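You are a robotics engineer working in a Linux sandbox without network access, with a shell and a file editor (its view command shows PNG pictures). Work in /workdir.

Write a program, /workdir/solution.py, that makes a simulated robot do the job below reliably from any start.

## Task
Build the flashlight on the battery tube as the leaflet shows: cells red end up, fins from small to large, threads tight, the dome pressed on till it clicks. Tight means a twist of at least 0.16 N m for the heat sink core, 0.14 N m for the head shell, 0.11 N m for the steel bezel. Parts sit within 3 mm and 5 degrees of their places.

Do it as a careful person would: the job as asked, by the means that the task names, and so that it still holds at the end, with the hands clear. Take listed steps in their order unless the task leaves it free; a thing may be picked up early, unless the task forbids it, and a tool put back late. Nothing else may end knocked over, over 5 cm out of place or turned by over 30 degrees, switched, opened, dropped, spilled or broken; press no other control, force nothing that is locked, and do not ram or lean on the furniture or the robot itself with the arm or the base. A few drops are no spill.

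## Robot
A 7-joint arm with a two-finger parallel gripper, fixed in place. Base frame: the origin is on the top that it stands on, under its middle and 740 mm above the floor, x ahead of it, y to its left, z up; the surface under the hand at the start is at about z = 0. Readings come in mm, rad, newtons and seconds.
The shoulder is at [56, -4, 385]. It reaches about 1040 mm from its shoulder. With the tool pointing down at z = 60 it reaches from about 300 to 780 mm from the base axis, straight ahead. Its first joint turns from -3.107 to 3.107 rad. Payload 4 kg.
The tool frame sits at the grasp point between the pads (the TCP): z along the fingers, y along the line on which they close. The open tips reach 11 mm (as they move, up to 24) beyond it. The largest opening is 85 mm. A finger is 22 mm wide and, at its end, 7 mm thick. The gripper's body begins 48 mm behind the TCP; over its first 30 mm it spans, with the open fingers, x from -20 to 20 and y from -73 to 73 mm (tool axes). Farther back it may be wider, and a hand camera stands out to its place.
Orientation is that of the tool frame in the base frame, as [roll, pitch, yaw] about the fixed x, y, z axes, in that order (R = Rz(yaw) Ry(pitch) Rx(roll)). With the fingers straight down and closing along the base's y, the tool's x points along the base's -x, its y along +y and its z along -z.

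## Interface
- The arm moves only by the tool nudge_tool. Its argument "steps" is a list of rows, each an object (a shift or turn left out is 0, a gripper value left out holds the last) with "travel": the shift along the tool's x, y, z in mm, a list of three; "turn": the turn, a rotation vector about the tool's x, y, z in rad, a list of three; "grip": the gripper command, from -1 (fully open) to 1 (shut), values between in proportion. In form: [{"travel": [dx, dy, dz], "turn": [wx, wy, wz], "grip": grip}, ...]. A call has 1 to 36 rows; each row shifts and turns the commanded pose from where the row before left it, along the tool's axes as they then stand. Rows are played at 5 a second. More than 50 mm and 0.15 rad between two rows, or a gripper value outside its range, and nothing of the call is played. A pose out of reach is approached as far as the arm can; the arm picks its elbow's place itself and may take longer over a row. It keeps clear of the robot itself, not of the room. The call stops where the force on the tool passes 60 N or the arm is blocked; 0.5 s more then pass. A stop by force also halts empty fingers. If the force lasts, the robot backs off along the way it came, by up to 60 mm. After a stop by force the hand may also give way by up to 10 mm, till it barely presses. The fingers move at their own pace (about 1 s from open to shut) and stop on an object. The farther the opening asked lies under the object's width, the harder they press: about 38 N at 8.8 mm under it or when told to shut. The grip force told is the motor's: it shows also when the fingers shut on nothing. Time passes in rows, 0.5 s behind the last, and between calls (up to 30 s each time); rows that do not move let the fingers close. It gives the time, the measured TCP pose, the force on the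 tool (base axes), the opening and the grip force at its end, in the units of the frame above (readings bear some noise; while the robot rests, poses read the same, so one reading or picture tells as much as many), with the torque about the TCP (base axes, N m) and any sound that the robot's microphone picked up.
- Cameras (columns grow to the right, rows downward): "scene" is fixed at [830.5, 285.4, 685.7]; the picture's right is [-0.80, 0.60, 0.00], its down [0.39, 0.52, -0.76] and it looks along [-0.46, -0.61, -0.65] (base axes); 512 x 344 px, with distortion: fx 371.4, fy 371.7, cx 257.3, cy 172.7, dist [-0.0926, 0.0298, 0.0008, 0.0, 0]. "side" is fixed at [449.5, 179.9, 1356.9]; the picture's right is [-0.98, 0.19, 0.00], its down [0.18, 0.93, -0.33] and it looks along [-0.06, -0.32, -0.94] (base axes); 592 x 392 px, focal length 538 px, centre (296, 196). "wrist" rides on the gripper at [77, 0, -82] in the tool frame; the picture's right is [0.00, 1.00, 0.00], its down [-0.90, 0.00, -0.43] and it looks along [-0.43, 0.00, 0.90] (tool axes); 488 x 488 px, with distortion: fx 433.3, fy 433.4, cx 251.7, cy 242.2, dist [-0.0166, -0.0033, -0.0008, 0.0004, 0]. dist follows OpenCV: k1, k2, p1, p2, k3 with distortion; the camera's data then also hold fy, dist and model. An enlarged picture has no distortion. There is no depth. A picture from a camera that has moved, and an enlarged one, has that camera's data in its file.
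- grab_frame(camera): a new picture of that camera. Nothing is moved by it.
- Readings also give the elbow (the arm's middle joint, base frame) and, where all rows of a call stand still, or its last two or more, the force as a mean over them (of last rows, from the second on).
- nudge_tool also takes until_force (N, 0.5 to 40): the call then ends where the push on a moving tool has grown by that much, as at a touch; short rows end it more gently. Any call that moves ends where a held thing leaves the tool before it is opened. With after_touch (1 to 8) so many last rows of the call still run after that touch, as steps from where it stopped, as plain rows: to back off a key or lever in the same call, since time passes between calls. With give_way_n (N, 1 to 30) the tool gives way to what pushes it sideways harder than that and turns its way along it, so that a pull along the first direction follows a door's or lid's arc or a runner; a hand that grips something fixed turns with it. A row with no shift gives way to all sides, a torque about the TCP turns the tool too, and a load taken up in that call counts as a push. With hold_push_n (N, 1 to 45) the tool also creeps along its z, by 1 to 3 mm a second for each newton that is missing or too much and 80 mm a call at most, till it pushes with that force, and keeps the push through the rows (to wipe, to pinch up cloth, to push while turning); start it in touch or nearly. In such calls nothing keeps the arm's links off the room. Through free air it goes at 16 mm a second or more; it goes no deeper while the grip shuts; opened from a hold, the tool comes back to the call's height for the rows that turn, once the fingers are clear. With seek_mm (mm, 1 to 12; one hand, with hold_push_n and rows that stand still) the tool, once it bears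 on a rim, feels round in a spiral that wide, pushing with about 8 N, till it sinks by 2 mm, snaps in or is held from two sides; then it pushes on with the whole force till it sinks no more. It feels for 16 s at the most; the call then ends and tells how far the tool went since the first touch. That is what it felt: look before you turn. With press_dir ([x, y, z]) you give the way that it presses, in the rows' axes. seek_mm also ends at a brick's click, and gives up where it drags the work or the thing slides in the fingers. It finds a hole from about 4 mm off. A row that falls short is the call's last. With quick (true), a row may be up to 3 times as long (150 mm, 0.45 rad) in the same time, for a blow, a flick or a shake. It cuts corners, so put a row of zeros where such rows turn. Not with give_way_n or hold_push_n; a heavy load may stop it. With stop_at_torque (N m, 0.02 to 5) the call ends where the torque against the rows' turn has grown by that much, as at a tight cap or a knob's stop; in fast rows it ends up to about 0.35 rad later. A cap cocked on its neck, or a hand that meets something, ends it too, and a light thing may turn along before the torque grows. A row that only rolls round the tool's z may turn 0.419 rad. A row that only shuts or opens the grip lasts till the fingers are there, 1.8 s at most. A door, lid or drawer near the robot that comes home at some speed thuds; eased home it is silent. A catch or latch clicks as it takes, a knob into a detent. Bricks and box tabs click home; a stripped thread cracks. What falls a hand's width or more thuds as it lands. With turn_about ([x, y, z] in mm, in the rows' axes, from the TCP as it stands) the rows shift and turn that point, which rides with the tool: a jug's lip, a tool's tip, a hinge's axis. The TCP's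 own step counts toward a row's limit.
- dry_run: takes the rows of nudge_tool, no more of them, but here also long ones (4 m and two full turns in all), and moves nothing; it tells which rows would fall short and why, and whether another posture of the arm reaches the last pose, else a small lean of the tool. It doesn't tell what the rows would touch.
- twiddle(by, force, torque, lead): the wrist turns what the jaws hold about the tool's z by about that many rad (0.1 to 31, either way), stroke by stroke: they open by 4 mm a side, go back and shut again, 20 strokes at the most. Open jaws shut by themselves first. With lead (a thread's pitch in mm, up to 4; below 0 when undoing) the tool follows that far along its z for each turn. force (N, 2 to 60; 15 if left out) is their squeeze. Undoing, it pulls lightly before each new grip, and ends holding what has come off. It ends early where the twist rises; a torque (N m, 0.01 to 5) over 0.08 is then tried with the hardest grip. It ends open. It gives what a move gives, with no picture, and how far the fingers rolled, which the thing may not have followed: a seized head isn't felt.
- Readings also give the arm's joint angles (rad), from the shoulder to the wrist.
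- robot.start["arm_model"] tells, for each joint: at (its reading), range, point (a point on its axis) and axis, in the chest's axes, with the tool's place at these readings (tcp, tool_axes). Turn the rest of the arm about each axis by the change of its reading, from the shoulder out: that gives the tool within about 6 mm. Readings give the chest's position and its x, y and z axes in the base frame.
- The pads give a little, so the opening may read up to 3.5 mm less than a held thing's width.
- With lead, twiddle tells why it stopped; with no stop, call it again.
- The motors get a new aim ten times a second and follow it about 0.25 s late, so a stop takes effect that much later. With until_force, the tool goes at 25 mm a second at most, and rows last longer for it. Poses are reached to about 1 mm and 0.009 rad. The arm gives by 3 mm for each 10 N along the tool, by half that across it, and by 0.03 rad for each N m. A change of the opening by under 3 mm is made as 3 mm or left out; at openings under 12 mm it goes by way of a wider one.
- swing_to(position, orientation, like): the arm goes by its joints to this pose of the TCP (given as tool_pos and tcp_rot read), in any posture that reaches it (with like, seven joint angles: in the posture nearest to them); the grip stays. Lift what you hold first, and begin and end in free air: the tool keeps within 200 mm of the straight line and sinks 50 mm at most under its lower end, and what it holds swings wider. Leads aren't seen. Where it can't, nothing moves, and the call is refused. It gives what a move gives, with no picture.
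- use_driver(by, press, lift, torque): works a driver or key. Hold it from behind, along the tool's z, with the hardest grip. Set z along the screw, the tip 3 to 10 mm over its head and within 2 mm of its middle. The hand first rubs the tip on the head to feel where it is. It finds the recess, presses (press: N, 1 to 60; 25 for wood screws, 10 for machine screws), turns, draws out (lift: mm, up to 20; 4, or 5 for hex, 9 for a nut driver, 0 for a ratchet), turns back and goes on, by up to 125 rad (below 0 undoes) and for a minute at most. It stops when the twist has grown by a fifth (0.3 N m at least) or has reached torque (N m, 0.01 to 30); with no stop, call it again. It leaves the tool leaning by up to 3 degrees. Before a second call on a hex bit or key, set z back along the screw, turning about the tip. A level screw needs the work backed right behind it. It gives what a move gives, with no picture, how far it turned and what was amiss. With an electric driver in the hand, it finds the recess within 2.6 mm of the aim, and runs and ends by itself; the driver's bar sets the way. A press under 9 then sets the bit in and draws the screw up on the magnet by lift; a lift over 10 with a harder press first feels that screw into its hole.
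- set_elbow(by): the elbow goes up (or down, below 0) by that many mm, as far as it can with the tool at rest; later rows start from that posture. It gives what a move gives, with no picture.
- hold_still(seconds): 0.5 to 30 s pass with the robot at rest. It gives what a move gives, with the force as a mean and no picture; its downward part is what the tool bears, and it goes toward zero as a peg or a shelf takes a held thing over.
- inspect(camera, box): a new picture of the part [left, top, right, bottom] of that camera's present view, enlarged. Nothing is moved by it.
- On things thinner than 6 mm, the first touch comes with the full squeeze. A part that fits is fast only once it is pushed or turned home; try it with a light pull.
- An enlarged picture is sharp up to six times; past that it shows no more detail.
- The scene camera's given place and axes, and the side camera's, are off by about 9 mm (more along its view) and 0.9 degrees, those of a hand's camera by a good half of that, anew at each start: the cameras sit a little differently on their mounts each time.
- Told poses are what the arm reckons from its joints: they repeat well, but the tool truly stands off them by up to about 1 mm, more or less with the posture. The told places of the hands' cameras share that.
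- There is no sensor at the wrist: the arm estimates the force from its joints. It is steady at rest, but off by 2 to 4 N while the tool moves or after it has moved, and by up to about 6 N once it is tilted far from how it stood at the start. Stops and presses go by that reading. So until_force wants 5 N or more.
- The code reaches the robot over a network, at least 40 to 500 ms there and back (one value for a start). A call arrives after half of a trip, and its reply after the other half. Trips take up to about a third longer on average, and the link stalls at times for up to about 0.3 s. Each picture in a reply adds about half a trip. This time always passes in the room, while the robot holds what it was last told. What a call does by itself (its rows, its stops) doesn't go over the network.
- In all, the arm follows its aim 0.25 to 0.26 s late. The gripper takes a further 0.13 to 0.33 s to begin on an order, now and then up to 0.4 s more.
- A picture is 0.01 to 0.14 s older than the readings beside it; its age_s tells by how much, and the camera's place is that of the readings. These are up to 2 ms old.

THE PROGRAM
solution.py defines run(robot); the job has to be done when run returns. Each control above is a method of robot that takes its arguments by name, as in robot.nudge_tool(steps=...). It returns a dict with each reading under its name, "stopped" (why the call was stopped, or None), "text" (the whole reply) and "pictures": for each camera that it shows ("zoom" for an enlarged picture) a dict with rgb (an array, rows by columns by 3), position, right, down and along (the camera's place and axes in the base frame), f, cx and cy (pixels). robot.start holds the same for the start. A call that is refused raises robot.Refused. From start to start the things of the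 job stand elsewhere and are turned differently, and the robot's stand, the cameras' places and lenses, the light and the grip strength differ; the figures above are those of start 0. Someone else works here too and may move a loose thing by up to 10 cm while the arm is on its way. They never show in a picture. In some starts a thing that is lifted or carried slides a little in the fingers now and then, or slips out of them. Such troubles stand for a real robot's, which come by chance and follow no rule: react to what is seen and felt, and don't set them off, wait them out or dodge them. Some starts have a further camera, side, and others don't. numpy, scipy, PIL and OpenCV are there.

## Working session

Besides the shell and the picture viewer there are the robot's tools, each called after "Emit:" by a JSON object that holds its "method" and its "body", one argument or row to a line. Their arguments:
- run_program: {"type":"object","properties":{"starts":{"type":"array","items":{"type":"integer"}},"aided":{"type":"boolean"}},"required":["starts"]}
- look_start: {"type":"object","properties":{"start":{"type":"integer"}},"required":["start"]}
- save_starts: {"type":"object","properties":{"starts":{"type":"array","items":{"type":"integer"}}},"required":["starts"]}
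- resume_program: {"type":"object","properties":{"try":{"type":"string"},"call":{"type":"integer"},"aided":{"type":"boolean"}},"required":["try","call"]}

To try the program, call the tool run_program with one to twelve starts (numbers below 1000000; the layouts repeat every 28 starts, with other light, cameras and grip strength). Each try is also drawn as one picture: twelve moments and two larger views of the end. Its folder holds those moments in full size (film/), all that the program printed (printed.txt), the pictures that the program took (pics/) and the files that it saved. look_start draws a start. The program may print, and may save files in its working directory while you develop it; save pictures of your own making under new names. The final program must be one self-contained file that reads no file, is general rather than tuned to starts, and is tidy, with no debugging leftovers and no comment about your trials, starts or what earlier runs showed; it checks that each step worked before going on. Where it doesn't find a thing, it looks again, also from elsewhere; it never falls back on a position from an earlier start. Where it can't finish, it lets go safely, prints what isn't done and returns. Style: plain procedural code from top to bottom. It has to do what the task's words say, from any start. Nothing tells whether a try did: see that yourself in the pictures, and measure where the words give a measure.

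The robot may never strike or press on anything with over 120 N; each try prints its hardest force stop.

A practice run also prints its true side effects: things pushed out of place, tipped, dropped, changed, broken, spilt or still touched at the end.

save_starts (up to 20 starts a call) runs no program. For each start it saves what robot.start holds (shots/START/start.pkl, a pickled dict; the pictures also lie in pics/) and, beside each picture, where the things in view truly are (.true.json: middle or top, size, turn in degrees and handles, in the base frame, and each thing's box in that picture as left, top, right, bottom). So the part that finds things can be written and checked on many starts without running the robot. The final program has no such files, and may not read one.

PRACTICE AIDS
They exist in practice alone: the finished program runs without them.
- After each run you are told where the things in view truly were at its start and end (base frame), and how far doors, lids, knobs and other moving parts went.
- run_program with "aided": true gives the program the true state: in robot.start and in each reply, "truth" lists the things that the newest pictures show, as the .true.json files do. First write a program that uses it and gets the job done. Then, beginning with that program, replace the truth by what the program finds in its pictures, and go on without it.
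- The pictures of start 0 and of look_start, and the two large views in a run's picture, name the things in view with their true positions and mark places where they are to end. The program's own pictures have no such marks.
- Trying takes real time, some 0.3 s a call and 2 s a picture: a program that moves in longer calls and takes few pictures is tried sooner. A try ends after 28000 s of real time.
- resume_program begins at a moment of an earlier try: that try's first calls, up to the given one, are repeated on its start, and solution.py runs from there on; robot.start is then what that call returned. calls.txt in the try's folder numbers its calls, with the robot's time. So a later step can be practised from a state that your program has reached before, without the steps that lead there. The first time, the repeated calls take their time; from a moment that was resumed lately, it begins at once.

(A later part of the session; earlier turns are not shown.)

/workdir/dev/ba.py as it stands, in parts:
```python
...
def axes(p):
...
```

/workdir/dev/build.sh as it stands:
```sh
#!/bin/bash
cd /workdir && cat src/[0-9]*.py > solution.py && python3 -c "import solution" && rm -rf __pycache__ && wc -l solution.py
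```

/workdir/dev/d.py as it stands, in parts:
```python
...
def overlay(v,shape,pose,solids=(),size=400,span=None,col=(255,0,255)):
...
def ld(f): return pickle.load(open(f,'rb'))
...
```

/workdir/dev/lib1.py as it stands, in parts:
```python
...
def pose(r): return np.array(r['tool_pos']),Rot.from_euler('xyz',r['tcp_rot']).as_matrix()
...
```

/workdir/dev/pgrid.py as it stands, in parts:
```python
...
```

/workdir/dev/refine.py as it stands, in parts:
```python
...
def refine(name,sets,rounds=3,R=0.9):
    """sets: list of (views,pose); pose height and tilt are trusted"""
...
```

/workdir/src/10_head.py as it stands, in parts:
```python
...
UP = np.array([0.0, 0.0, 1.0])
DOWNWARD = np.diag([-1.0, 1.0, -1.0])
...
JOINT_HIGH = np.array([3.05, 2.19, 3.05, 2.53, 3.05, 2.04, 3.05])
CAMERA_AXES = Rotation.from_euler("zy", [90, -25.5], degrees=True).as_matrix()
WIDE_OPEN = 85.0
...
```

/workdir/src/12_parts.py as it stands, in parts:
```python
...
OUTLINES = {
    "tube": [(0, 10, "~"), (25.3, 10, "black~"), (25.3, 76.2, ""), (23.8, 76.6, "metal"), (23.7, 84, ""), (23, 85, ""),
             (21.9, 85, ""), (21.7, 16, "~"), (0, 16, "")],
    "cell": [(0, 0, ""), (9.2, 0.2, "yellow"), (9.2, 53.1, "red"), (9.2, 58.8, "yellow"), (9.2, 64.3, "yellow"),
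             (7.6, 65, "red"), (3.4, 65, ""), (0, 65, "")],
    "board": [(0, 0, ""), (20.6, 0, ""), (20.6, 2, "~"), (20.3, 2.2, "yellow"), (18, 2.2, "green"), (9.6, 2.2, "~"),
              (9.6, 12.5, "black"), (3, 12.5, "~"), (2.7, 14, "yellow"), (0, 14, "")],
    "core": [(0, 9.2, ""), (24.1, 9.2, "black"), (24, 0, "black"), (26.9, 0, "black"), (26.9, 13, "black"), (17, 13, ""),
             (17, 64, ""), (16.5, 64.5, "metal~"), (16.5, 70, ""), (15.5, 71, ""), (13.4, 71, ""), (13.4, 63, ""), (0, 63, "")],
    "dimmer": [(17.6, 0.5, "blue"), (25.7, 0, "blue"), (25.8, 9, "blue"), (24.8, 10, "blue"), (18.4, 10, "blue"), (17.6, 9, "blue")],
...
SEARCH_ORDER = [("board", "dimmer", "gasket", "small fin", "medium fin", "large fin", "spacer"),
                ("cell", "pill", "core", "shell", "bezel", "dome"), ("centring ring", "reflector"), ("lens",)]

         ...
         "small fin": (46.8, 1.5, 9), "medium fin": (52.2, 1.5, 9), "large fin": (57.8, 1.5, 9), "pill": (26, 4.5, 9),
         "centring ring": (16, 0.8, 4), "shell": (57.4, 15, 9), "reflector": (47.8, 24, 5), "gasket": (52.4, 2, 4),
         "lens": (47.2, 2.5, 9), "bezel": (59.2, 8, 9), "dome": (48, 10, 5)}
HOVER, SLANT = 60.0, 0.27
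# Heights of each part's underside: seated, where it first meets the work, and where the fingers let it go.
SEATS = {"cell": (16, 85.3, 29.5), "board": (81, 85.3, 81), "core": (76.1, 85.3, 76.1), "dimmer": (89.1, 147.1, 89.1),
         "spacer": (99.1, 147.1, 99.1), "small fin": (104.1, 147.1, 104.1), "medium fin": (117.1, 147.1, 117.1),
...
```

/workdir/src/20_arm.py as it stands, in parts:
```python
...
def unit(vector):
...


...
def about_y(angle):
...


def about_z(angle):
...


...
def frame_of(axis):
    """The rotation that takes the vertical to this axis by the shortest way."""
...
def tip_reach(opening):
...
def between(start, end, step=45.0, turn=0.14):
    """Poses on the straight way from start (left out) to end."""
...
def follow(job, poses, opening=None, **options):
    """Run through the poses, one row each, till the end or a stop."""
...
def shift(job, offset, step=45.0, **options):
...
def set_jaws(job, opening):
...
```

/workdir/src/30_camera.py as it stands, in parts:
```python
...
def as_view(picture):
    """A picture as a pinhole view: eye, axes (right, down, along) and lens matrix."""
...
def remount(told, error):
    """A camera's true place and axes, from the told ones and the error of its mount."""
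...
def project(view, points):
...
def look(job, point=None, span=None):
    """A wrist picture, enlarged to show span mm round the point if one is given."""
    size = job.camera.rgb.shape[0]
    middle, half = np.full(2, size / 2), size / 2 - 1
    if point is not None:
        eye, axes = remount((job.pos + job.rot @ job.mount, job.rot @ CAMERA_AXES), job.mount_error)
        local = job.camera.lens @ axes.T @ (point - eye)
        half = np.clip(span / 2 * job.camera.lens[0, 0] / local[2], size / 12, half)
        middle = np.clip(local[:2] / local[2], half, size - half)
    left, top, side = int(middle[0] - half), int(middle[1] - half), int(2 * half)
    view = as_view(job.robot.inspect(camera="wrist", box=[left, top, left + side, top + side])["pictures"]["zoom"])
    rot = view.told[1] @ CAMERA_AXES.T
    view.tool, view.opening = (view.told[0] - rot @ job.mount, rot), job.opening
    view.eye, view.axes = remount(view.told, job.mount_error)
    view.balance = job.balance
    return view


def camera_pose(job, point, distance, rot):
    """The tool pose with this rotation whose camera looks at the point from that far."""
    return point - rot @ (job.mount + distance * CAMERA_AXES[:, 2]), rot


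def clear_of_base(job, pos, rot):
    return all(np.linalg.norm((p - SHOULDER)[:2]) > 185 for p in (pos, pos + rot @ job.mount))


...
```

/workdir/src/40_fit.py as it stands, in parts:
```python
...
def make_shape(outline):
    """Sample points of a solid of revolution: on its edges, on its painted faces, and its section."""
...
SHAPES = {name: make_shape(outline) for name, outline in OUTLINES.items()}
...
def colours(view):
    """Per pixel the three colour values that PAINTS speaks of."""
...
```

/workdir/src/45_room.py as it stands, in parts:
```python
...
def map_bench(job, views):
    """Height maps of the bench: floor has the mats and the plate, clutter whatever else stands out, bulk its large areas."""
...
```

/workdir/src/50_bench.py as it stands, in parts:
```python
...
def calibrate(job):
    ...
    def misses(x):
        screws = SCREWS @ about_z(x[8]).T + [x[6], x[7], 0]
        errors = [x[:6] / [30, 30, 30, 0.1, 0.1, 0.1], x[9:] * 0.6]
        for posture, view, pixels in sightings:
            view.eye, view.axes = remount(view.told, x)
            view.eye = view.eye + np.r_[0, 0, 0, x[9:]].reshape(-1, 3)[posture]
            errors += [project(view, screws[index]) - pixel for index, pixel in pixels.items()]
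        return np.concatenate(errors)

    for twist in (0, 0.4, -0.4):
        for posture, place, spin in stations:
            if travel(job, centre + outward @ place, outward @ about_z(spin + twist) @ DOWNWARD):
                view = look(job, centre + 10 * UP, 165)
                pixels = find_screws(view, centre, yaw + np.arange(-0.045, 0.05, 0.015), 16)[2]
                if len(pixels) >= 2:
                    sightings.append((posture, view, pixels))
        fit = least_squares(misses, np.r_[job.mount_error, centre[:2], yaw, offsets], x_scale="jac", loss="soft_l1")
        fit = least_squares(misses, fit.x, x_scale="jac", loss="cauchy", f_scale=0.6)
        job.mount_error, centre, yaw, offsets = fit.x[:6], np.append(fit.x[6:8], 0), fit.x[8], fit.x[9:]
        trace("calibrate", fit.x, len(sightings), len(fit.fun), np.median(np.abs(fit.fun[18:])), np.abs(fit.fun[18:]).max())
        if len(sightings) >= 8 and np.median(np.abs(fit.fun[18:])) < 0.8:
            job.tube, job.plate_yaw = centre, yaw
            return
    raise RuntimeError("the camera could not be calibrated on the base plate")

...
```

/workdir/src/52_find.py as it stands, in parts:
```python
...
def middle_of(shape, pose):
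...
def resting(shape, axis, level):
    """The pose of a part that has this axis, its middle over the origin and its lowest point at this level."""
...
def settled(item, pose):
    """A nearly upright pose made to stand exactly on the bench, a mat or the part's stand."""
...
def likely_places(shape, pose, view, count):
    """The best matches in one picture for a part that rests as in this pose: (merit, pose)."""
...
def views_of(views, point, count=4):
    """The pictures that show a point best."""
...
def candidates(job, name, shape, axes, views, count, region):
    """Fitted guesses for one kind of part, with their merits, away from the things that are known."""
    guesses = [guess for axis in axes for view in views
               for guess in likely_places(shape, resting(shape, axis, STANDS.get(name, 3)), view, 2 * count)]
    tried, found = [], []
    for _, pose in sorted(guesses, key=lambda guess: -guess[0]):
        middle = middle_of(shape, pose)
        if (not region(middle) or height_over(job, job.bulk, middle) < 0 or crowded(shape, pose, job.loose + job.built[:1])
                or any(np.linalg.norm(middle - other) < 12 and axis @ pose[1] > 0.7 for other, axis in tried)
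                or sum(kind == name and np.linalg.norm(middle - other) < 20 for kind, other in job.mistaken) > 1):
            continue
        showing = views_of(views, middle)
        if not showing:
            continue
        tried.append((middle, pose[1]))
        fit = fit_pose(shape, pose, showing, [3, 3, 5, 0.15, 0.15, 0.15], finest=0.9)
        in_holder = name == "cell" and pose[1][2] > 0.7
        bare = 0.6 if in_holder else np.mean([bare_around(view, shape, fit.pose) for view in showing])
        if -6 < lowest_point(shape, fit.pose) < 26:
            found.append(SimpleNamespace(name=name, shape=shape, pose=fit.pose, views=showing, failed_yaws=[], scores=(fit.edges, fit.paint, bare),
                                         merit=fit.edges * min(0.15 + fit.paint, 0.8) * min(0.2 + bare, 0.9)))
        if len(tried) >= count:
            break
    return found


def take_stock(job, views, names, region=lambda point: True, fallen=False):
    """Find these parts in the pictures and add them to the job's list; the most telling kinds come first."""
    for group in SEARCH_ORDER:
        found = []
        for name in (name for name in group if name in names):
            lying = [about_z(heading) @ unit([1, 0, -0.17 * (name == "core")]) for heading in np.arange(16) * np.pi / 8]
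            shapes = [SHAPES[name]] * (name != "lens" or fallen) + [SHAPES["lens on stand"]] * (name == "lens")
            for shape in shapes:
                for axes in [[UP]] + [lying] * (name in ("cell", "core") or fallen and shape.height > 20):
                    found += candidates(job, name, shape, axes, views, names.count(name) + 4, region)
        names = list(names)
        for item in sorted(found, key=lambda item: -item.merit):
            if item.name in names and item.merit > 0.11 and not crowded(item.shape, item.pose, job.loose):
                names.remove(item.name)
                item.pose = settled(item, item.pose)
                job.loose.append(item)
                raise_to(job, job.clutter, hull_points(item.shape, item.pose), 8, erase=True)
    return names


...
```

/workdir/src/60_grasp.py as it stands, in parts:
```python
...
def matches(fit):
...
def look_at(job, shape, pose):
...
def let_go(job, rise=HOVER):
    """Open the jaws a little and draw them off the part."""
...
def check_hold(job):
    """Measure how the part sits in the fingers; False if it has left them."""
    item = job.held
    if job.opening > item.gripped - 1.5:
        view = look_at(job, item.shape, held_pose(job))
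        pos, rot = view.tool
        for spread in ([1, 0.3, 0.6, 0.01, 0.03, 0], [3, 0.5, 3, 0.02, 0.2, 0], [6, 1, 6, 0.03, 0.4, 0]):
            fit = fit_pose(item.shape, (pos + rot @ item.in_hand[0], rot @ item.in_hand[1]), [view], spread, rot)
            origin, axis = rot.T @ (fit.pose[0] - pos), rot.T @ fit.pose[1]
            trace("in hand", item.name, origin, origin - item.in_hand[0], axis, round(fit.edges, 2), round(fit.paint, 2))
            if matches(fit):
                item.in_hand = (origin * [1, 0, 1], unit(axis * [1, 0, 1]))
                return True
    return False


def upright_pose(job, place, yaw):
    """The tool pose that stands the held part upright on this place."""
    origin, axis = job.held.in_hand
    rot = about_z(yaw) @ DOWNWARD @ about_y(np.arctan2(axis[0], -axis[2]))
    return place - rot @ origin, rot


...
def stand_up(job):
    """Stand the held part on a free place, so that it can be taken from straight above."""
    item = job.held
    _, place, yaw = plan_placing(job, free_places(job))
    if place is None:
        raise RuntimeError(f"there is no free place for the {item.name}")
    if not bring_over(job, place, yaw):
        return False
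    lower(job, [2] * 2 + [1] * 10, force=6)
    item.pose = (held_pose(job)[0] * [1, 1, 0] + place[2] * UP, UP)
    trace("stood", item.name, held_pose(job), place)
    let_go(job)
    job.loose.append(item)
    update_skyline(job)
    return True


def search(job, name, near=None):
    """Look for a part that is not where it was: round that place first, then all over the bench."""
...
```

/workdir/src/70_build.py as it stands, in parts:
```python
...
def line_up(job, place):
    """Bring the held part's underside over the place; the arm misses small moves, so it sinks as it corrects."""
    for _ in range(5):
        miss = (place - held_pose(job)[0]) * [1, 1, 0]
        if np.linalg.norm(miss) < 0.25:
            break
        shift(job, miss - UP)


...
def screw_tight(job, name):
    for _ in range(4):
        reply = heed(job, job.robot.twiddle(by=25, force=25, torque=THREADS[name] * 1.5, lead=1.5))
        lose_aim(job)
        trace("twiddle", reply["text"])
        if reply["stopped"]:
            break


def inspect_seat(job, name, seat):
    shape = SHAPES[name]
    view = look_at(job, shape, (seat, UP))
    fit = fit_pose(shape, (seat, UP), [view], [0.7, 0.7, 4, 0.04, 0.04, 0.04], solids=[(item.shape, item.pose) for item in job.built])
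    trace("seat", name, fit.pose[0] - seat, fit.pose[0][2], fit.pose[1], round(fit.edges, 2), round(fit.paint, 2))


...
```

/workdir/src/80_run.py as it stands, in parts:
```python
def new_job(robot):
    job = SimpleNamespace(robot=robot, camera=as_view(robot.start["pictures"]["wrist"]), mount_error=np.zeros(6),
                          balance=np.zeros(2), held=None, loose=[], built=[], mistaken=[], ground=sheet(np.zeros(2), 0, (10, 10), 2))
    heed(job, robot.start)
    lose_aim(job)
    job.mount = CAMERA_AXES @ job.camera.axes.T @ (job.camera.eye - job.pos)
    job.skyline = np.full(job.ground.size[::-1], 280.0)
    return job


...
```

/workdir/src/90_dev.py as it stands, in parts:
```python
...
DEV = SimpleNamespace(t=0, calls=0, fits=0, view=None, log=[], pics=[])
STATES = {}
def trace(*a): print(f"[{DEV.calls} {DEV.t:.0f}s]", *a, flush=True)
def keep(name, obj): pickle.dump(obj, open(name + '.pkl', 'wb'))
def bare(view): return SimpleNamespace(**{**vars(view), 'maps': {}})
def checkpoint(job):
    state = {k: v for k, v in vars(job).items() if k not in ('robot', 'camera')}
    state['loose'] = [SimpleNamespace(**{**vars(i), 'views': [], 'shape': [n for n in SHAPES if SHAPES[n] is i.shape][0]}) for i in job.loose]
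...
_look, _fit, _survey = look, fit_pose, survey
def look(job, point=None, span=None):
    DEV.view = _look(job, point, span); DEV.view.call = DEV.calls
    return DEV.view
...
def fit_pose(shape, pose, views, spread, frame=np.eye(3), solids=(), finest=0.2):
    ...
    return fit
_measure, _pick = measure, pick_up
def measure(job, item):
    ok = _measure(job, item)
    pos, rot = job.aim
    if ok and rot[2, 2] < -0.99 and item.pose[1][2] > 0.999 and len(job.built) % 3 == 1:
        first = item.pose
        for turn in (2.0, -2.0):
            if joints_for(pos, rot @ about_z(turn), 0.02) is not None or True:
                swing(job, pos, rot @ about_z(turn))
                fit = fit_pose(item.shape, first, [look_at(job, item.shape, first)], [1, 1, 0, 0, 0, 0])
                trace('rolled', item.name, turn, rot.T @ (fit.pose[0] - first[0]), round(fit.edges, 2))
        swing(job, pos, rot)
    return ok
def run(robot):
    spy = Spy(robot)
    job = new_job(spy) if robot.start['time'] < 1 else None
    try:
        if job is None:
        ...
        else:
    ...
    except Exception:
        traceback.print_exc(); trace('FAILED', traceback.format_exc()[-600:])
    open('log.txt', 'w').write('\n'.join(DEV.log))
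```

```bash
cd /workdir; cat > /tmp/t.py <<'E'
from d import *
import re
np.set_printoptions(precision=2,suppress=True)
for run in ('017_start3','017_start14'):
    L=open(f'runs/{run}/log.txt').read().splitlines()
    job=pickle.loads(__import__('zlib').decompress(open(f'runs/{run}/state_00.bin','rb').read()))[2]; print(job['mount'])
    for f in sorted(glob.glob(f'runs/{run}/fit_*.pkl'))[::7]:
        n=int(f[-8:-4]); name,v,prior,fit,_=ld(f); p=np.array(eval(re.search(r'tool_pos=(\[.*?\])',L[n-2])[1]))
        print(n,name,L[n-2].split()[1],v.tool[1].T@(v.tool[0]-p),v.tool[0]-p,v.tool[1][:2,0])
E
dev/py /tmp/t.py; cat start0/pics/000_wrist.json | head -c 900
```

```text
[ 76.84   1.25 -81.76]
64 cell swing_to [-1.84 -1.28 -0.69] [1.92 1.15 0.69] [-0.41 -0.91]
103 cell nudge_tool [-0.09 -2.2  -0.53] [1.03 1.95 0.52] [ 0.86 -0.5 ]
147 core nudge_tool [ -9.16  -5.13 -10.32] [ 5.54  1.41 13.57] [-0.18 -0.84]
205 dimmer swing_to [-279.15  205.32  -79.04] [-345.19  -38.49   75.45] [ 0.87 -0.5 ]
244 small fin nudge_tool [ -0.55  -3.24 -12.21] [ 1.13  3.11 12.2 ] [ 0.87 -0.5 ]
283 medium fin nudge_tool [  1.56  -1.69 -14.83] [-1.89  1.39 14.83] [-0.11  0.99]
330 large fin nudge_tool [ -1.84  -2.57 -14.02] [-0.36  3.11 14.03] [ 0.87 -0.5 ]
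370 centring ring nudge_tool [ -0.51  -1.92 -57.01] [ 1.71  1.08 57.01] [ 0.33 -0.94]
{"position": [321.8, -370.4, 364.9], "right": [0.0004, 1.0, -0.0005], "down": [0.9027, -0.0002, 0.4303], "along": [0.4303, -0.0006, -0.9027], "f": 433.3, "cx": 251.7, "cy": 242.2, "fy": 433.4, "dist": [-0.0166, -0.0033, -0.0008, 0.0004, 0], "model": "radial", "age_s": 0.129}Traceback (most recent call last):
  File "/tmp/t.py", line 8, in <module>
    n=int(f[-8:-4]); name,v,prior,fit,_=ld(f); p=np.array(eval(re.search(r'tool_pos=(\[.*?\])',L[n-2])[1]))
                                                               ~~~~~~~~~~~~~~~~~~~~~~~~~~~~~~~~~~~~~~~^^^
TypeError: 'NoneType' object is not subscriptable
```

```bash
cd /workdir; ls runs/017_start3/pics | head -5; head -c 700 runs/017_start3/calls.txt; cat > /tmp/t.py <<'E'
from d import *
import re
np.set_printoptions(precision=2,suppress=True)
for run in ('017_start3','017_start14'):
    L={int(l.split()[0]):l for l in open(f'runs/{run}/log.txt').read().splitlines() if l.split()[0].isdigit()}
    for f in sorted(glob.glob(f'runs/{run}/fit_*.pkl'))[:40:2]:
        n=int(f[-8:-4]); name,v,prior,fit,_=ld(f); m=re.search(r'tool_pos=(\[.*?\])',L[n-1])
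        if not m: continue
        p=np.array(eval(m[1])); rot=v.tool[1]
        print(n,name,L[n-1].split()[1],L[n].split()[1],p,v.told[0]-p-rot@[77,0,-82],rot[:2,0])
E
dev/py /tmp/t.py
```

```text
000_scene.json
000_scene.png
000_side.json
000_side.png
000_wrist.json
1 1.0 s nudge_tool
2 4.0 s swing_to
3 4.1 s inspect
4 5.4 s swing_to
5 5.5 s inspect
6 19.1 s swing_to
7 19.2 s inspect
8 24.2 s swing_to
9 24.4 s inspect
10 29.5 s swing_to
11 29.7 s inspect
12 34.7 s swing_to
13 34.9 s inspect
14 36.9 s swing_to
15 37.7 s nudge_tool
16 37.8 s inspect
17 38.7 s nudge_tool
18 43.7 s swing_to
19 44.5 s nudge_tool
20 44.6 s inspect
21 45.5 s nudge_tool
22 50.6 s swing_to
23 51.4 s nudge_tool
24 51.5 s inspect
25 52.6 s nudge_tool
26 57.6 s swing_to
27 58.5 s nudge_tool
28 58.6 s inspect
29 59.5 s nudge_tool
30 62.4 s swing_to
31 62.5 s inspect
32 66.8 s swing_to
33 67.0 s inspect
34 73.8 s swing_to
35 73.9 s inspect
36 77.0 s swing_to
37 77.1 s inspect
38 79.164 cell swing_to inspect [ -43.9 -273.5  141.3] [0.35 1.61 0.05] [-0.41 -0.91]
68 cell swing_to inspect [ -44.2 -273.8  140.8] [ 0.11  1.48 -0.29] [1. 0.]
82 cell nudge_tool inspect [ 404.3 -179.7  172. ] [ 0.34  1.39 -0.45] [ 0.87 -0.5 ]
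93 cell swing_to inspect [ 406.4 -161.   188.3] [ 0.55  1.24 -0.06] [ 0.86 -0.5 ]
106 cell swing_to inspect [ 474.  -355.6  140.7] [ 0.24  1.72 -0.42] [ 0.8 -0.6]
121 cell nudge_tool inspect [ 388.8 -171.3  170.6] [ 0.24  1.33 -0.5 ] [ 0.87 -0.5 ]
132 board nudge_tool inspect [ 399.9 -171.   137.1] [-0.1   1.77 -0.23] [0.96 0.26]
147 core nudge_tool inspect [ 565.2 -233.5   97.2] [-0.22  1.83 -0.55] [-0.18 -0.84]
166 core nudge_tool inspect [ 593.7 -192.   129.4] [-0.44  1.87 -0.88] [ 0.95 -0.31]
186 core nudge_tool inspect [ 399.9 -172.1  200.5] [ 0.05  1.28 -0.36] [-0.86 -0.5 ]
198 dimmer nudge_tool inspect [ 400.1 -171.1  191.4] [ 0.07  1.59 -0.59] [ 0.87 -0.5 ]
208 spacer swing_to inspect [ 745.8 -131.    96.6] [ 0.17  0.9  -0.36] [ 0.98 -0.17]
212 spacer swing_to inspect [ 745.7 -131.8   96.9] [ 0.12  1.21 -0.83] [-0.25  0.97]
232 spacer nudge_tool inspect [ 400.7 -172.   182.2] [-0.32  1.14 -0.4 ] [ 0.87 -0.5 ]
244 small fin nudge_tool inspect [ 400.5 -171.2  192.1] [ 0.07  1.61 -0.34] [ 0.87 -0.5 ]
257 spacer swing_to inspect [ 757.5 -212.6   96.6] [ 0.09  1.47 -0.29] [ 0.96 -0.27]
276 spacer nudge_tool inspect [ 400.3 -172.3  196.9] [ 0.5   1.4  -0.65] [ 0.87 -0.5 ]
281 medium fin swing_to inspect [ 673.8 -224.1   96.2] [ 0.22  1.28 -0.41] [-0.68 -0.73]
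292 medium fin nudge_tool inspect [ 400.7 -171.2  191.8] [-0.31  1.54 -0.29] [ 0.87 -0.5 ]
300 spacer swing_to inspect [733.1 -49.6  96.6] [ 0.19  1.42 -0.21] [ 1.   -0.07]
63 cell swing_to inspect [ 432.3 -271.7  140.6] [-1.34  0.19 -0.26] [ 0.85 -0.53]
67 cell swing_to inspect [ 432.6 -271.5  140.7] [-1.4  -0.11 -0.44] [0.14 0.99]
86 cell nudge_tool inspect [ 404.2 -161.6  171.7] [-0.99 -0.19 -0.52] [ 0.87 -0.5 ]
97 cell swing_to inspect [ 387.  -172.   189.3] [-1.02  0.13 -0.51] [ 0.86 -0.5 ]
109 cell swing_to inspect [ 347.8 -248.4  140.7] [-1.02  0.38 -0.35] [ 0.82 -0.58]
127 cell nudge_tool inspect [ 402.8 -181.4  171.4] [-1.13  0.19 -0.75] [ 0.87 -0.5 ]
133 board swing_to inspect [366.5 -89.7  89.5] [-0.83  0.42 -0.6 ] [-0.93 -0.37]
144 board swing_to inspect [ 399.  -172.9  137. ] [-0.82  0.72 -0.4 ] [ 0.86 -0.5 ]
157 core swing_to inspect [ 561.8 -340.2  131.6] [-1.32  0.7  -0.59] [ 0.86 -0.52]
173 core nudge_tool inspect [ 401.  -172.4  206.2] [-1.02 -0.29 -0.93] [-0.86 -0.51]
185 dimmer nudge_tool inspect [ 399.5 -172.7  192.5] [-1.19  0.31 -0.44] [ 0.87 -0.5 ]
193 spacer swing_to inspect [ 716.6 -235.    96.3] [-1.1   0.39 -0.12] [ 0.95 -0.31]
197 spacer swing_to inspect [ 716.9 -235.5   96.5] [-1.23  0.2   0.11] [-0.11  0.99]
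216 spacer nudge_tool inspect [ 399.4 -172.3  182.1] [-0.84  0.11  0.15] [ 0.87 -0.5 ]
228 small fin nudge_tool inspect [ 399.1 -172.3  192. ] [-0.82  0.11 -0.27] [-0.26 -0.96]
239 spacer swing_to inspect [ 705.2 -153.4   96.3] [-1.11  0.06 -0.15] [ 0.98 -0.21]
257 spacer nudge_tool inspect [ 397.4 -171.7  195.3] [-1.02 -0.22 -0.68] [ 0.87 -0.5 ]
262 medium fin swing_to inspect [ 644.5 -327.9   96.1] [-0.84  0.24 -0.41] [-0.78 -0.62]
273 medium fin nudge_tool inspect [ 399.  -172.9  191.2] [-0.92  0.34 -0.18] [ 0.87 -0.5 ]
285 spacer swing_to inspect [ 730.4 -315.7   97.2] [-1.04  0.07  0.09] [ 1.   -0.06]
```

```bash
cd /workdir; cat > /tmp/t.py <<'E'
from d import *
np.set_printoptions(precision=2,suppress=True)
M=[];A=[]
for s in range(28):
    st=ld(f'shots/{s}/start.pkl'); v=as_view(st['pictures']['wrist']); rot=Rotation.from_euler('xyz',st['tcp_rot']).as_matrix()
    M.append(rot.T@(v.eye-st['tool_pos'])); A.append(Rotation.from_matrix(rot.T@v.axes@CAMERA_AXES.T).as_rotvec()*1000)
print(np.mean(M,0),np.std(M,0),np.min(M,0),np.max(M,0)); print(np.mean(A,0),np.std(A,0))
E
dev/py /tmp/t.py; cat > /tmp/t2.py <<'E'
from d import *
job,V=ld(glob.glob('runs/017_start3/survey_*.pkl')[0]); job.loose=[]; job.held=None; job.mistaken=[]; job.built=[SimpleNamespace(shape=SHAPES['tube'],pose=(job.tube,UP))]
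map_bench(job,V)
for n in ('dome','reflector'):
  for c in candidates(job,n,SHAPES[n],[UP],V,5,lambda p:True): print(n,c.pose[0].round(),np.round(c.scores,2),round(c.merit,2))
E
dev/py /tmp/t2.py
```

```text
[ 77.24  -0.08 -81.67] [0.81 0.79 0.14] [ 75.7   -1.32 -82.  ] [ 78.52   1.38 -81.44]
[0.24 0.19 0.17] [0.96 0.86 1.06]
dome [362.   2.   5.] [0.69 0.34 0.93] 0.31
dome [ 660. -145.   -3.] [0.55 0.37 0.97] 0.26
dome [ 187. -233.    2.] [0.61 0.38 0.75] 0.29
dome [ 551. -127.   -4.] [0.67 0.01 0.91] 0.1
reflector [365.   2.   2.] [0.67 0.67 0.95] 0.48
reflector [  69. -424.   -3.] [0.51 0.51 0.96] 0.31
```

```bash
cd /workdir; cat > /tmp/t2.py <<'E'
from d import *
job,V=ld(glob.glob('runs/017_start3/survey_*.pkl')[0]); job.loose=[]; job.held=None; job.mistaken=[]; job.built=[SimpleNamespace(shape=SHAPES['tube'],pose=(job.tube,UP))]
sh=SHAPES['dome']; p=(np.array([69,-424,0.]),UP); vs=views_of(V,p[0]+16*UP)
f=fit_pose(sh,p,vs,[3,3,5,.15,.15,.15],finest=.9); print(f)
for v in vs:
    print([(round(float(m),2),q[0].round()) for m,q in likely_places(sh,resting(sh,UP,3),v,4)]); u=project(v,f.pose[0]+30*UP).astype(int); print(colours(v)[u[1],u[0]])
print(np.round(sorted([m for v in V for m,q in likely_places(sh,resting(sh,UP,3),v,10)])[::-1][:40:2],2))
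cv2.imwrite('dev/a.png',np.hstack([overlay(v,sh,f.pose,size=250,span=140) for v in vs])[...,::-1])
E
dev/py /tmp/t2.py
```

```text
namespace(pose=(array([  68.66, -435.3 ,  -10.75]), array([0.01, 0.29, 0.96])), edges=np.float64(0.8056451147729224), paint=np.float64(0.9199015049588984))
[(1.34, array([  70., -426.,    3.])), (1.1, array([ 236., -429.,    3.])), (1.01, array([ 218., -424.,    3.])), (0.97, array([ 183., -237.,    3.]))]
[-0.   -0.06  0.27]
[1.34 1.11 1.05 1.02 1.01 1.   0.97 0.94 0.93 0.9  0.89 0.89 0.88 0.88 0.87 0.87 0.86 0.86 0.86 0.84]
```

View /workdir/dev/a.png

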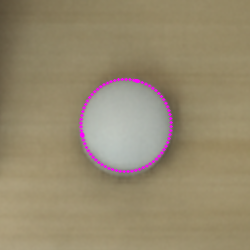

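```bash
cd /workdir; cat dev/refine.py; dev/py dev/fits.py -s375 -r 017_start14 157 173 + 017_start3 147 157
```

```text
from d import *
def vscore(V,outline,pose,i,dr,dh,solids=()):
    """edge score of vertex i over a grid of offsets"""
    sh=make_shape(outline); r,h=outline[i][:2]; F=frame_of(pose[1]); tot=np.zeros((len(dh),len(dr))); n=0
    for v in V:
        p,t=contour(v,sh,pose,solids); l=(p-pose[0])@F
        m=(abs(np.hypot(l[:,0],l[:,1])-r)<1e-3)&(abs(l[:,2]-h)<1e-3)
        if m.sum()<3: continue
        p,t,l=p[m],t[m],l[m]; o=(l*[1,1,0]/r)@F.T
        P=p+dr[None,:,None,None]*o+dh[:,None,None,None]*pose[1]
        al=project(v,p+0.01*t)-project(v,p); a=np.arctan2(al[:,1],al[:,0])+np.pi/2
        u=project(v,P).reshape(-1,len(p),2).astype(np.float32); val=cv2.remap(edge_map(v,0.8*2**.5),u,None,cv2.INTER_LINEAR)
        s=np.tanh(1.5*np.maximum(2*(val[...,0]*np.cos(2*a)+val[...,1]*np.sin(2*a))-np.hypot(val[...,0],val[...,1]),0))
        tot+=s.sum(1).reshape(tot.shape); n+=len(p)
    return tot/max(n,1),n
def refine(name,sets,rounds=3,R=0.9):
    """sets: list of (views,pose); pose height and tilt are trusted"""
    out=[list(c) for c in OUTLINES[name]]; d=np.arange(-R,R+.01,0.1)
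    for it in range(rounds):
        sh=make_shape(out)
        for V,pose in sets:
            for v in V:
                g=fit_pose(sh,pose,[v],[.6,.6,.01,.001,.001,.001],frame=v.axes,finest=0.15); v.eye=v.eye-(g.pose[0]-pose[0])
        new=[list(c) for c in out]; info=[]
        for i,c in enumerate(out):
            if c[0]==0: info.append(''); continue
            res=[vscore(V,out,pose,i,d,d) for V,pose in sets]; n=sum(k for _,k in res)
            if n<15: info.append('-'); continue
            s=sum(a*k for a,k in res)/n; t=s-0.03*(d[:,None]**2+d[None]**2); y,x=np.unravel_index(t.argmax(),t.shape)
            if s[y,x]>0.35: new[i][0]=round(c[0]+d[x],1); new[i][1]=round(c[1]+d[y],1)
            info.append(f'{s[y,x]:.2f}/{n}')
        for i in range(len(new)):
            if new[i][:2]==new[i-1][:2]: new[i][0]+=0.05
        out=new; d=d*0.5
    print(name,' '.join(f'({o[0]},{o[1]}->{c[0]},{c[1]} {k})' for o,c,k in zip(OUTLINES[name],out,info) if k not in('','-')))
    return out
if __name__=='__main__':
    C=ld('dev/centres.pkl')
    L=dict(tube=('tube',0),refl=('reflector',0),pill=('pill',0),finL=('large fin',14),finM=('medium fin',14),finS=('small fin',14),spacer=('spacer',14),board=('board',0),dimmer=('dimmer',0),cell=('cell',0),bezel=('bezel',6),lens=('lens',14),gasket=('gasket',11),cring=('centring ring',14),shell=('shell',6),dome=('dome',6))
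    for n,(name,z) in L.items():
        V=old(n)[n=='cell':]; f=fit_pose(SHAPES[name],(np.append(C[n],z),UP),V,[1,1,.001,.0001,.0001,.0001])
        refine(name,[(V,f.pose)])
    V=old('core'); best=None
    for a in np.arange(0,6.28,0.26):
        ax=about_z(a)@unit([1,0,-0.17]); f=fit_pose(SHAPES['core'],(np.array([526,138,24])-ax*30,ax),V,[8,8,4,.2,.2,.2])
        if best is None or f.edges+f.paint>best.edges+best.paint: best=f
    print(best,tilt(best.pose[1])); o=refine('core',[(V,best.pose)],R=1.5)
    grid('dev/a.png',[overlay(v,make_shape(o),best.pose,size=500) for v in V],4,500)
```

View /workdir/dev/a.png

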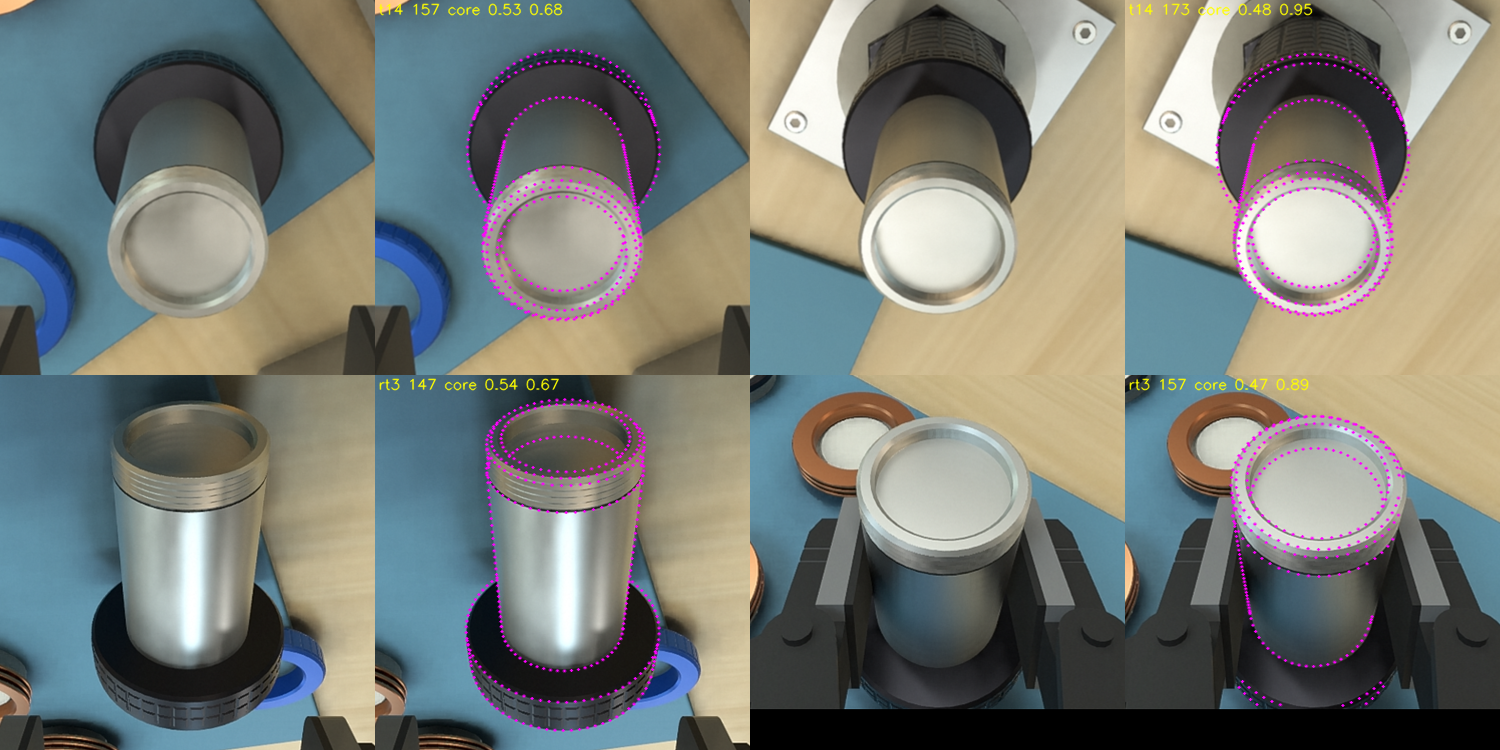

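```bash
cd /workdir; cat > /tmp/t.py <<'E'
from refine import *
np.set_printoptions(precision=2,suppress=True)
OUTLINES['core']=[(0, 9.2, ""), (24.1, 9.2, "black"), (24, 0, "black"), (26.9, 0, "black"), (26.9, 12.3, "black~"), (26.2, 13, "black"), (17, 13, ""),
             (17, 63, "metal"),  (16.9, 70, ""), (15.9, 71, ""), (14.4, 71, ""), (13.4, 70, ""), (13.4, 66, ""), (0, 66, "")]
sh=make_shape(OUTLINES['core']); sets=[]
for r,n,z in (('14',157,6),('14',173,76.6),('3',166,6),('3',186,76.6),('3',147,None),('3',157,None),('14',165,None),('3',174,None)):
    name,v,prior,fit,_=ld(f'runs/017_start{r}/fit_{n:04d}.pkl')
    if z: p=(middle_of(sh,fit.pose)*[1,1,0]+z*UP,UP); f=fit_pose(sh,p,[v],[2,2,0,0,0,0])
    else: f=fit_pose(sh,fit.pose,[v],[1.5,1.5,1.5,.03,.03,.03])
    print(r,n,f.pose,round(f.edges,2),prior[0]); sets.append(([v],f.pose))
o=refine('core',sets[:6],R=1.2); sh=make_shape(o); print(o)
for (v,),p in sets:
    f=fit_pose(sh,p,[v],[1.5,1.5,1.5,.03,.03,.03]); print(f.pose[0]-p[0],f.pose[1]-p[1],round(f.edges,2))
E
dev/py /tmp/t.py
```

```text
14 157 (array([ 560.74, -339.01,    6.  ]), array([0., 0., 1.])) 0.58 [ 561.29 -339.61    8.88]
14 173 (array([ 399.23, -172.89,   76.6 ]), array([0., 0., 1.])) 0.62 [ 399.09 -172.66   76.1 ]
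3 166 (array([ 594.49, -189.45,    6.  ]), array([0., 0., 1.])) 0.58 [ 593.83 -189.28    6.  ]
3 186 (array([ 399.98, -171.45,   76.6 ]), array([0., 0., 1.])) 0.62 [ 400.2  -171.04   76.1 ]
3 147 (array([ 569.  , -185.43,   34.97]), array([-0.17, -0.97, -0.17])) 0.54 [ 568.91 -186.37   35.22]
3 157 (array([ 594.43, -191.84,   26.67]), array([ 0.01, -0.  ,  1.  ])) 0.64 [ 594.84 -190.17   25.73]
14 165 (array([ 398.16, -171.82,  104.98]), array([ 0., -0.,  1.])) 0.53 [ 396.95 -171.33  107.31]
3 174 (array([ 400.5 , -170.34,  107.42]), array([0.01, 0.  , 1.  ])) 0.52 [ 401.12 -168.81  106.94]
core (26.9,0->27.1,0.1 0.77/157) (26.9,12.3->27.1,11.8 0.85/60) (26.2,13->27.0,12.5 0.81/289) (17,13->17.0,13.6 0.85/161) (17,63->17.0,64.1 0.85/167) (16.9,70->16.2,71.0 0.80/333) (15.9,71->16.2,70.9 0.80/333) (14.4,71->14.3,70.9 0.79/312) (13.4,70->14.3,70.8 0.80/214) (13.4,66->13.4,66.9 0.66/211)
[[0, 9.2, ''], [24.1, 9.2, 'black'], [24, 0, 'black'], [np.float64(27.1), np.float64(0.1), 'black'], [np.float64(27.1), np.float64(11.8), 'black~'], [np.float64(27.0), np.float64(12.5), 'black'], [np.float64(17.0), np.float64(13.6), ''], [np.float64(17.0), np.float64(64.1), 'metal'], [np.float64(16.2), np.float64(71.0), ''], [np.float64(16.2), np.float64(70.9), ''], [np.float64(14.3), np.float64(70.9), ''], [np.float64(14.3), np.float64(70.8), ''], [np.float64(13.4), np.float64(66.9), ''], [0, 66, '']]
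[-1.72  0.56 -0.07] [ 0.02 -0.01 -0.  ] 0.58
[ 0.17  0.04 -0.13] [-0. -0. -0.] 0.76
[-1.97  0.58 -0.71] [ 0.02 -0.01 -0.  ] 0.58
[ 0.1   0.09 -0.11] [-0. -0. -0.] 0.77
[0.06 0.08 0.11] [-0.  0. -0.] 0.74
[-0.01  0.02 -0.31] [ 0. -0. -0.] 0.76
[ 0.11  0.02 -0.25] [-0.  0.  0.] 0.72
[ 0.27 -0.14 -0.04] [-0.  0.  0.] 0.74
```

```bash
cd /workdir; cat > /tmp/t.py <<'E'
from refine import *
np.set_printoptions(precision=2,suppress=True)
OUTLINES['core']=[(0, 9.2, ""), (24.1, 9.2, "black"), (24, 0, "black"), (27, 0.3, "black"), (27, 12.3, "black~"), (26.4, 13, "black"), (17, 13, ""),
             (17, 63.5, "metal~"),  (16.9, 70, ""), (16.1, 71, ""), (14.3, 71, ""), (13.4, 70, "~"), (13.4, 66.5, ""), (0, 66.5, "")]
sh=make_shape(OUTLINES['core']); T=[]
for r,n,z in (('14',157,6),('14',173,76.6),('3',166,6)):
    name,v,prior,fit,_=ld(f'runs/017_start{r}/fit_{n:04d}.pkl')
    p=(middle_of(sh,fit.pose)*[1,1,0]+z*UP,UP)
    for k in range(2): f=fit_pose(sh,p,[v],[2,2,1,0,0,0]); p=f.pose
    print(r,n,f.pose,round(f.edges,2),v.tool[0]); T.append(overlay(v,sh,f.pose,size=500,span=85))
cv2.imwrite('dev/a.png',np.hstack(T)[...,::-1])
E
dev/py /tmp/t.py
```

```text
14 157 (array([ 560.98, -339.15,    6.61]), array([0., 0., 1.])) 0.63 [ 559.55 -339.16  131.47]
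14 173 (array([ 399.11, -172.93,   76.71]), array([0., 0., 1.])) 0.69 [ 400.72 -172.04  205.74]
3 166 (array([ 594.64, -189.52,    6.2 ]), array([0., 0., 1.])) 0.65 [ 593.8  -188.99  128.76]
```

View /workdir/dev/a.png

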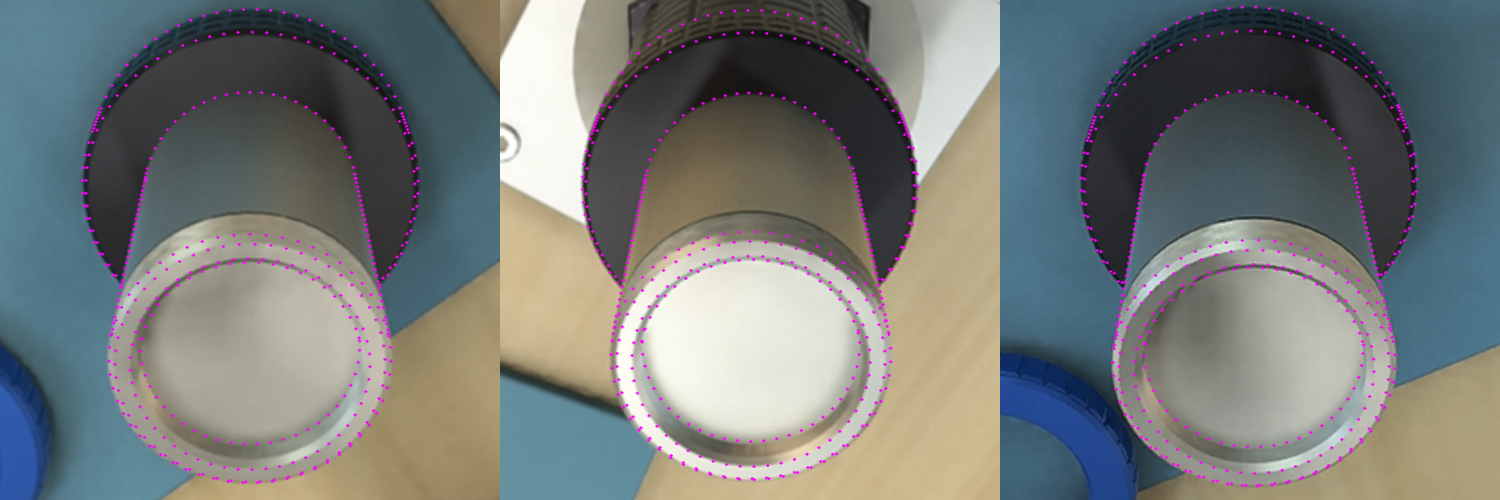

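```bash
cd /workdir; cat > dev/ed.py <<'E'
def ed(name,*pairs):
    import glob
    p=glob.glob(f'/workdir/src/{name}*.py')[0]; s=open(p).read()
    for a,b in zip(pairs[::2],pairs[1::2]):
        assert s.count(a)==1,(name,s.count(a),a[:70]); s=s.replace(a,b)
    open(p,'w').write(s)
def fn(name,func,text):
    import glob,re
    p=glob.glob(f'/workdir/src/{name}*.py')[0]; s=open(p).read()
    a=s.index(f'def {func}('); m=re.search(r'\n\n\n(def |# |[A-Z])',s[a:]); b=a+m.start() if m else len(s.rstrip('\n'))
    s=s[:a]+text.strip('\n')+s[b:] if text.strip() else s[:a-3]+s[b:]
    open(p,'w').write(s)
E
cat > /tmp/e.py <<'E'
from ed import *
ed('10','CAMERA_AXES =','CAMERA_PLACE = np.array([77.0, 0.0, -82.0])\nCAMERA_AXES =')
ed('12','''(24, 0, "black"), (26.9, 0, "black"), (26.9, 13, "black"), (17, 13, ""),
             (17, 64, ""), (16.5, 64.5, "metal~"), (16.5, 70, ""), (15.5, 71, ""), (13.4, 71, ""), (13.4, 63, ""), (0, 63, "")],''',
'''(24, 0, "black"), (27, 0.2, "black"), (27, 12.4, "black~"), (26.5, 13, "black"),
             (17, 13, ""), (17, 64, ""), (16.3, 64.3, "metal~"), (16.3, 70.9, ""), (14.3, 71, ""), (13.4, 70, "~"), (13.4, 66.7, ""),
             (0, 66.7, "")],''',
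'''("cell", "pill", "core", "shell", "bezel", "dome"), ("centring ring", "reflector"), ("lens",)]''',
'''("cell", "pill", "core", "shell", "reflector", "bezel", "dome"), ("centring ring",), ("lens",)]''',
'"gasket": (52.4, 2, 4)','"gasket": (52.4, 2, 9)')
s=open('/workdir/src/12_parts.py').read(); a=s.index('SEATS = {'); b=s.index('THREADS')
open('/workdir/src/12_parts.py','w').write(s[:a]+'''SEATS = {"cell": (16, 85.3, 29.5), "board": (81, 85.3, 81), "core": (76.6, 85.3, 76.6), "dimmer": (89.6, 147.6, 89.6),
         "spacer": (99.6, 147.6, 99.6), "small fin": (104.6, 147.6, 104.6), "medium fin": (117.6, 147.6, 117.6),
         "large fin": (130.6, 147.6, 130.6), "pill": (143.2, 147.6, 143.2), "centring ring": (154.2, 157.7, 154.2),
         "shell": (139.2, 159, 139.2), "reflector": (154.2, 177.4, 154.2), "gasket": (183, 186.5, 183),
         "lens": (187.5, 191, 187.5), "bezel": (169.2, 198.5, 169.2), "dome": (195, 199.5, 195)}
'''+s[b:])
ed('30','job.pos + job.rot @ job.mount, job.rot','job.pos + job.rot @ CAMERA_PLACE, job.rot',
'''    view.tool, view.opening = (view.told[0] - rot @ job.mount, rot), job.opening
    view.eye, view.axes = remount(view.told, job.mount_error)
    view.balance = job.balance
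''','''    job.eye_offsets.append(view.told[0] - rot @ CAMERA_PLACE - job.pos)
    view.eye, view.axes = remount(view.told, job.mount_error)
    view.eye = view.eye - eye_offset(job)
    view.tool = (view.told[0] - eye_offset(job) - rot @ CAMERA_PLACE, rot)
    view.opening, view.balance = job.opening, job.balance
''','def look(job,','''def eye_offset(job):
    """The camera's told place lies off the told TCP by a steady shift in the base frame."""
    return np.median(job.eye_offsets, 0)


def look(job,''',
'(job.mount + distance','(CAMERA_PLACE + distance','rot @ job.mount))','rot @ CAMERA_PLACE))')
ed('50','view.eye = view.eye + np.r_[0, 0, 0, x[9:]].reshape(-1, 3)[posture]','view.eye = view.eye + np.r_[0, 0, 0, x[9:]].reshape(-1, 3)[posture] - shared',
'        fit = least_squares(misses, np.r_[','        shared = eye_offset(job)\n        fit = least_squares(misses, np.r_[')
ed('80','    job.mount = CAMERA_AXES @ job.camera.axes.T @ (job.camera.eye - job.pos)\n','','mistaken=[],','mistaken=[], eye_offsets=[],')
ed('52','fit = fit_pose(shape, pose, showing, [3, 3, 5, 0.15, 0.15, 0.15], finest=0.9)',
'''rise, lean = (5, 0.15) if len(showing) > 1 else (1.5, 0.03)
        fit = fit_pose(shape, pose, showing, [3, 3, rise, lean, lean, 0.15], finest=0.9)''',
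'''            lying = [about''','''            may_lie = name in ("cell", "core") or fallen and SHAPES[name].height > 20
            lying = [about''',
'[[UP]] + [lying] * (name in ("cell", "core") or fallen and shape.height > 20)','[[UP], lying] if may_lie else [[UP]]')
fn('60','matches','')
fn('60','measure','''
def measure(job, item):
    """Measure a loose part from close by; False if it is no longer there."""
    view = look_at(job, item.shape, item.pose)
    for spread in ([3, 3, 1, 0.04, 0.04, 0.04], [4, 4, 4, 0.2, 0.2, 0.2]):
        fit = fit_pose(item.shape, item.pose, [view], spread, finest=0.3)
        moved = np.linalg.norm(middle_of(item.shape, fit.pose) - middle_of(item.shape, item.pose))
        if fit.edges > 0.5 and fit.paint > 0.2 and moved < 10:
            if item.views and moved < 4:
                fit = fit_pose(item.shape, fit.pose, [view] + item.views, [1, 1, 1.5, 0.05, 0.05, 0.05], finest=0.3)
            item.pose = fit_pose(item.shape, settled(item, fit.pose), [view], [1, 1, 0, 0, 0, 0]).pose
            return True
    return False
''')
ed('60','''            if matches(fit):
                item.in_hand = (origin * [1, 0, 1], unit(axis * [1, 0, 1]))''','''            if fit.edges > 0.48:
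                item.in_hand = (origin, axis)''',
'    rot = about_z(yaw) @ DOWNWARD @ about_y(np.arctan2(axis[0], -axis[2]))','    rot = about_z(yaw) @ DOWNWARD @ frame_of(-axis).T')
fn('60','yaw_of','')
ed('70','np.linalg.norm(miss) < 0.25','np.linalg.norm(miss) < 0.45','for _ in range(5):\n        miss','for _ in range(4):\n        miss',
'''    let_go(job)
''','''    let_go(job)
    if name == "dome":
        press_dome(job, seat)
''','def inspect_seat(','''def press_dome(job, seat):
    top = seat + SHAPES["dome"].height * UP
    set_jaws(job, 0)
    follow(job, between(job.aim, (top + (tip_reach(0) + 12) * UP, job.aim[1]), 20))
    for force in (8, 15, 20):
        poses = [(job.aim[0] - depth * UP, job.aim[1]) for depth in np.arange(1, 20)]
        reply = follow(job, poses, until_force=force)
        trace("press", job.pos - top - tip_reach(0) * UP, {k: v for k, v in reply.items() if k in ("force", "stopped") or "ound" in k}, list(reply))
    shift(job, HOVER * UP, 20)
    set_jaws(job, 60)


def inspect_seat(''','trace("twiddle", reply["text"])','trace("twiddle", reply["stopped"], reply.get("fingers rolled"), reply.get("strokes"), job.pos)')
s=open('/workdir/src/90_dev.py').read(); a=s.index('_measure, _pick'); b=s.index('def run(')
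open('/workdir/src/90_dev.py','w').write(s[:a]+s[b:])
ed('90',"traceback.print_exc(); trace('FAILED', traceback.format_exc()[-600:])","trace('FAILED', traceback.format_exc()[-400:])",
"def trace(*a): print(f\"[{DEV.calls} {DEV.t:.0f}s]\", *a, flush=True)","""def trace(*a):
    line = ' '.join(' '.join(map(str, (f"[{DEV.calls} {DEV.t:.0f}s]", *a))).replace('array', '').split())
    open('trace.txt', 'a').write(line + '\\n')
    if a[0] == 'FAILED': print(line)""")
E
dev/py /tmp/e.py && dev/build.sh
```

```text
1405 solution.py
```

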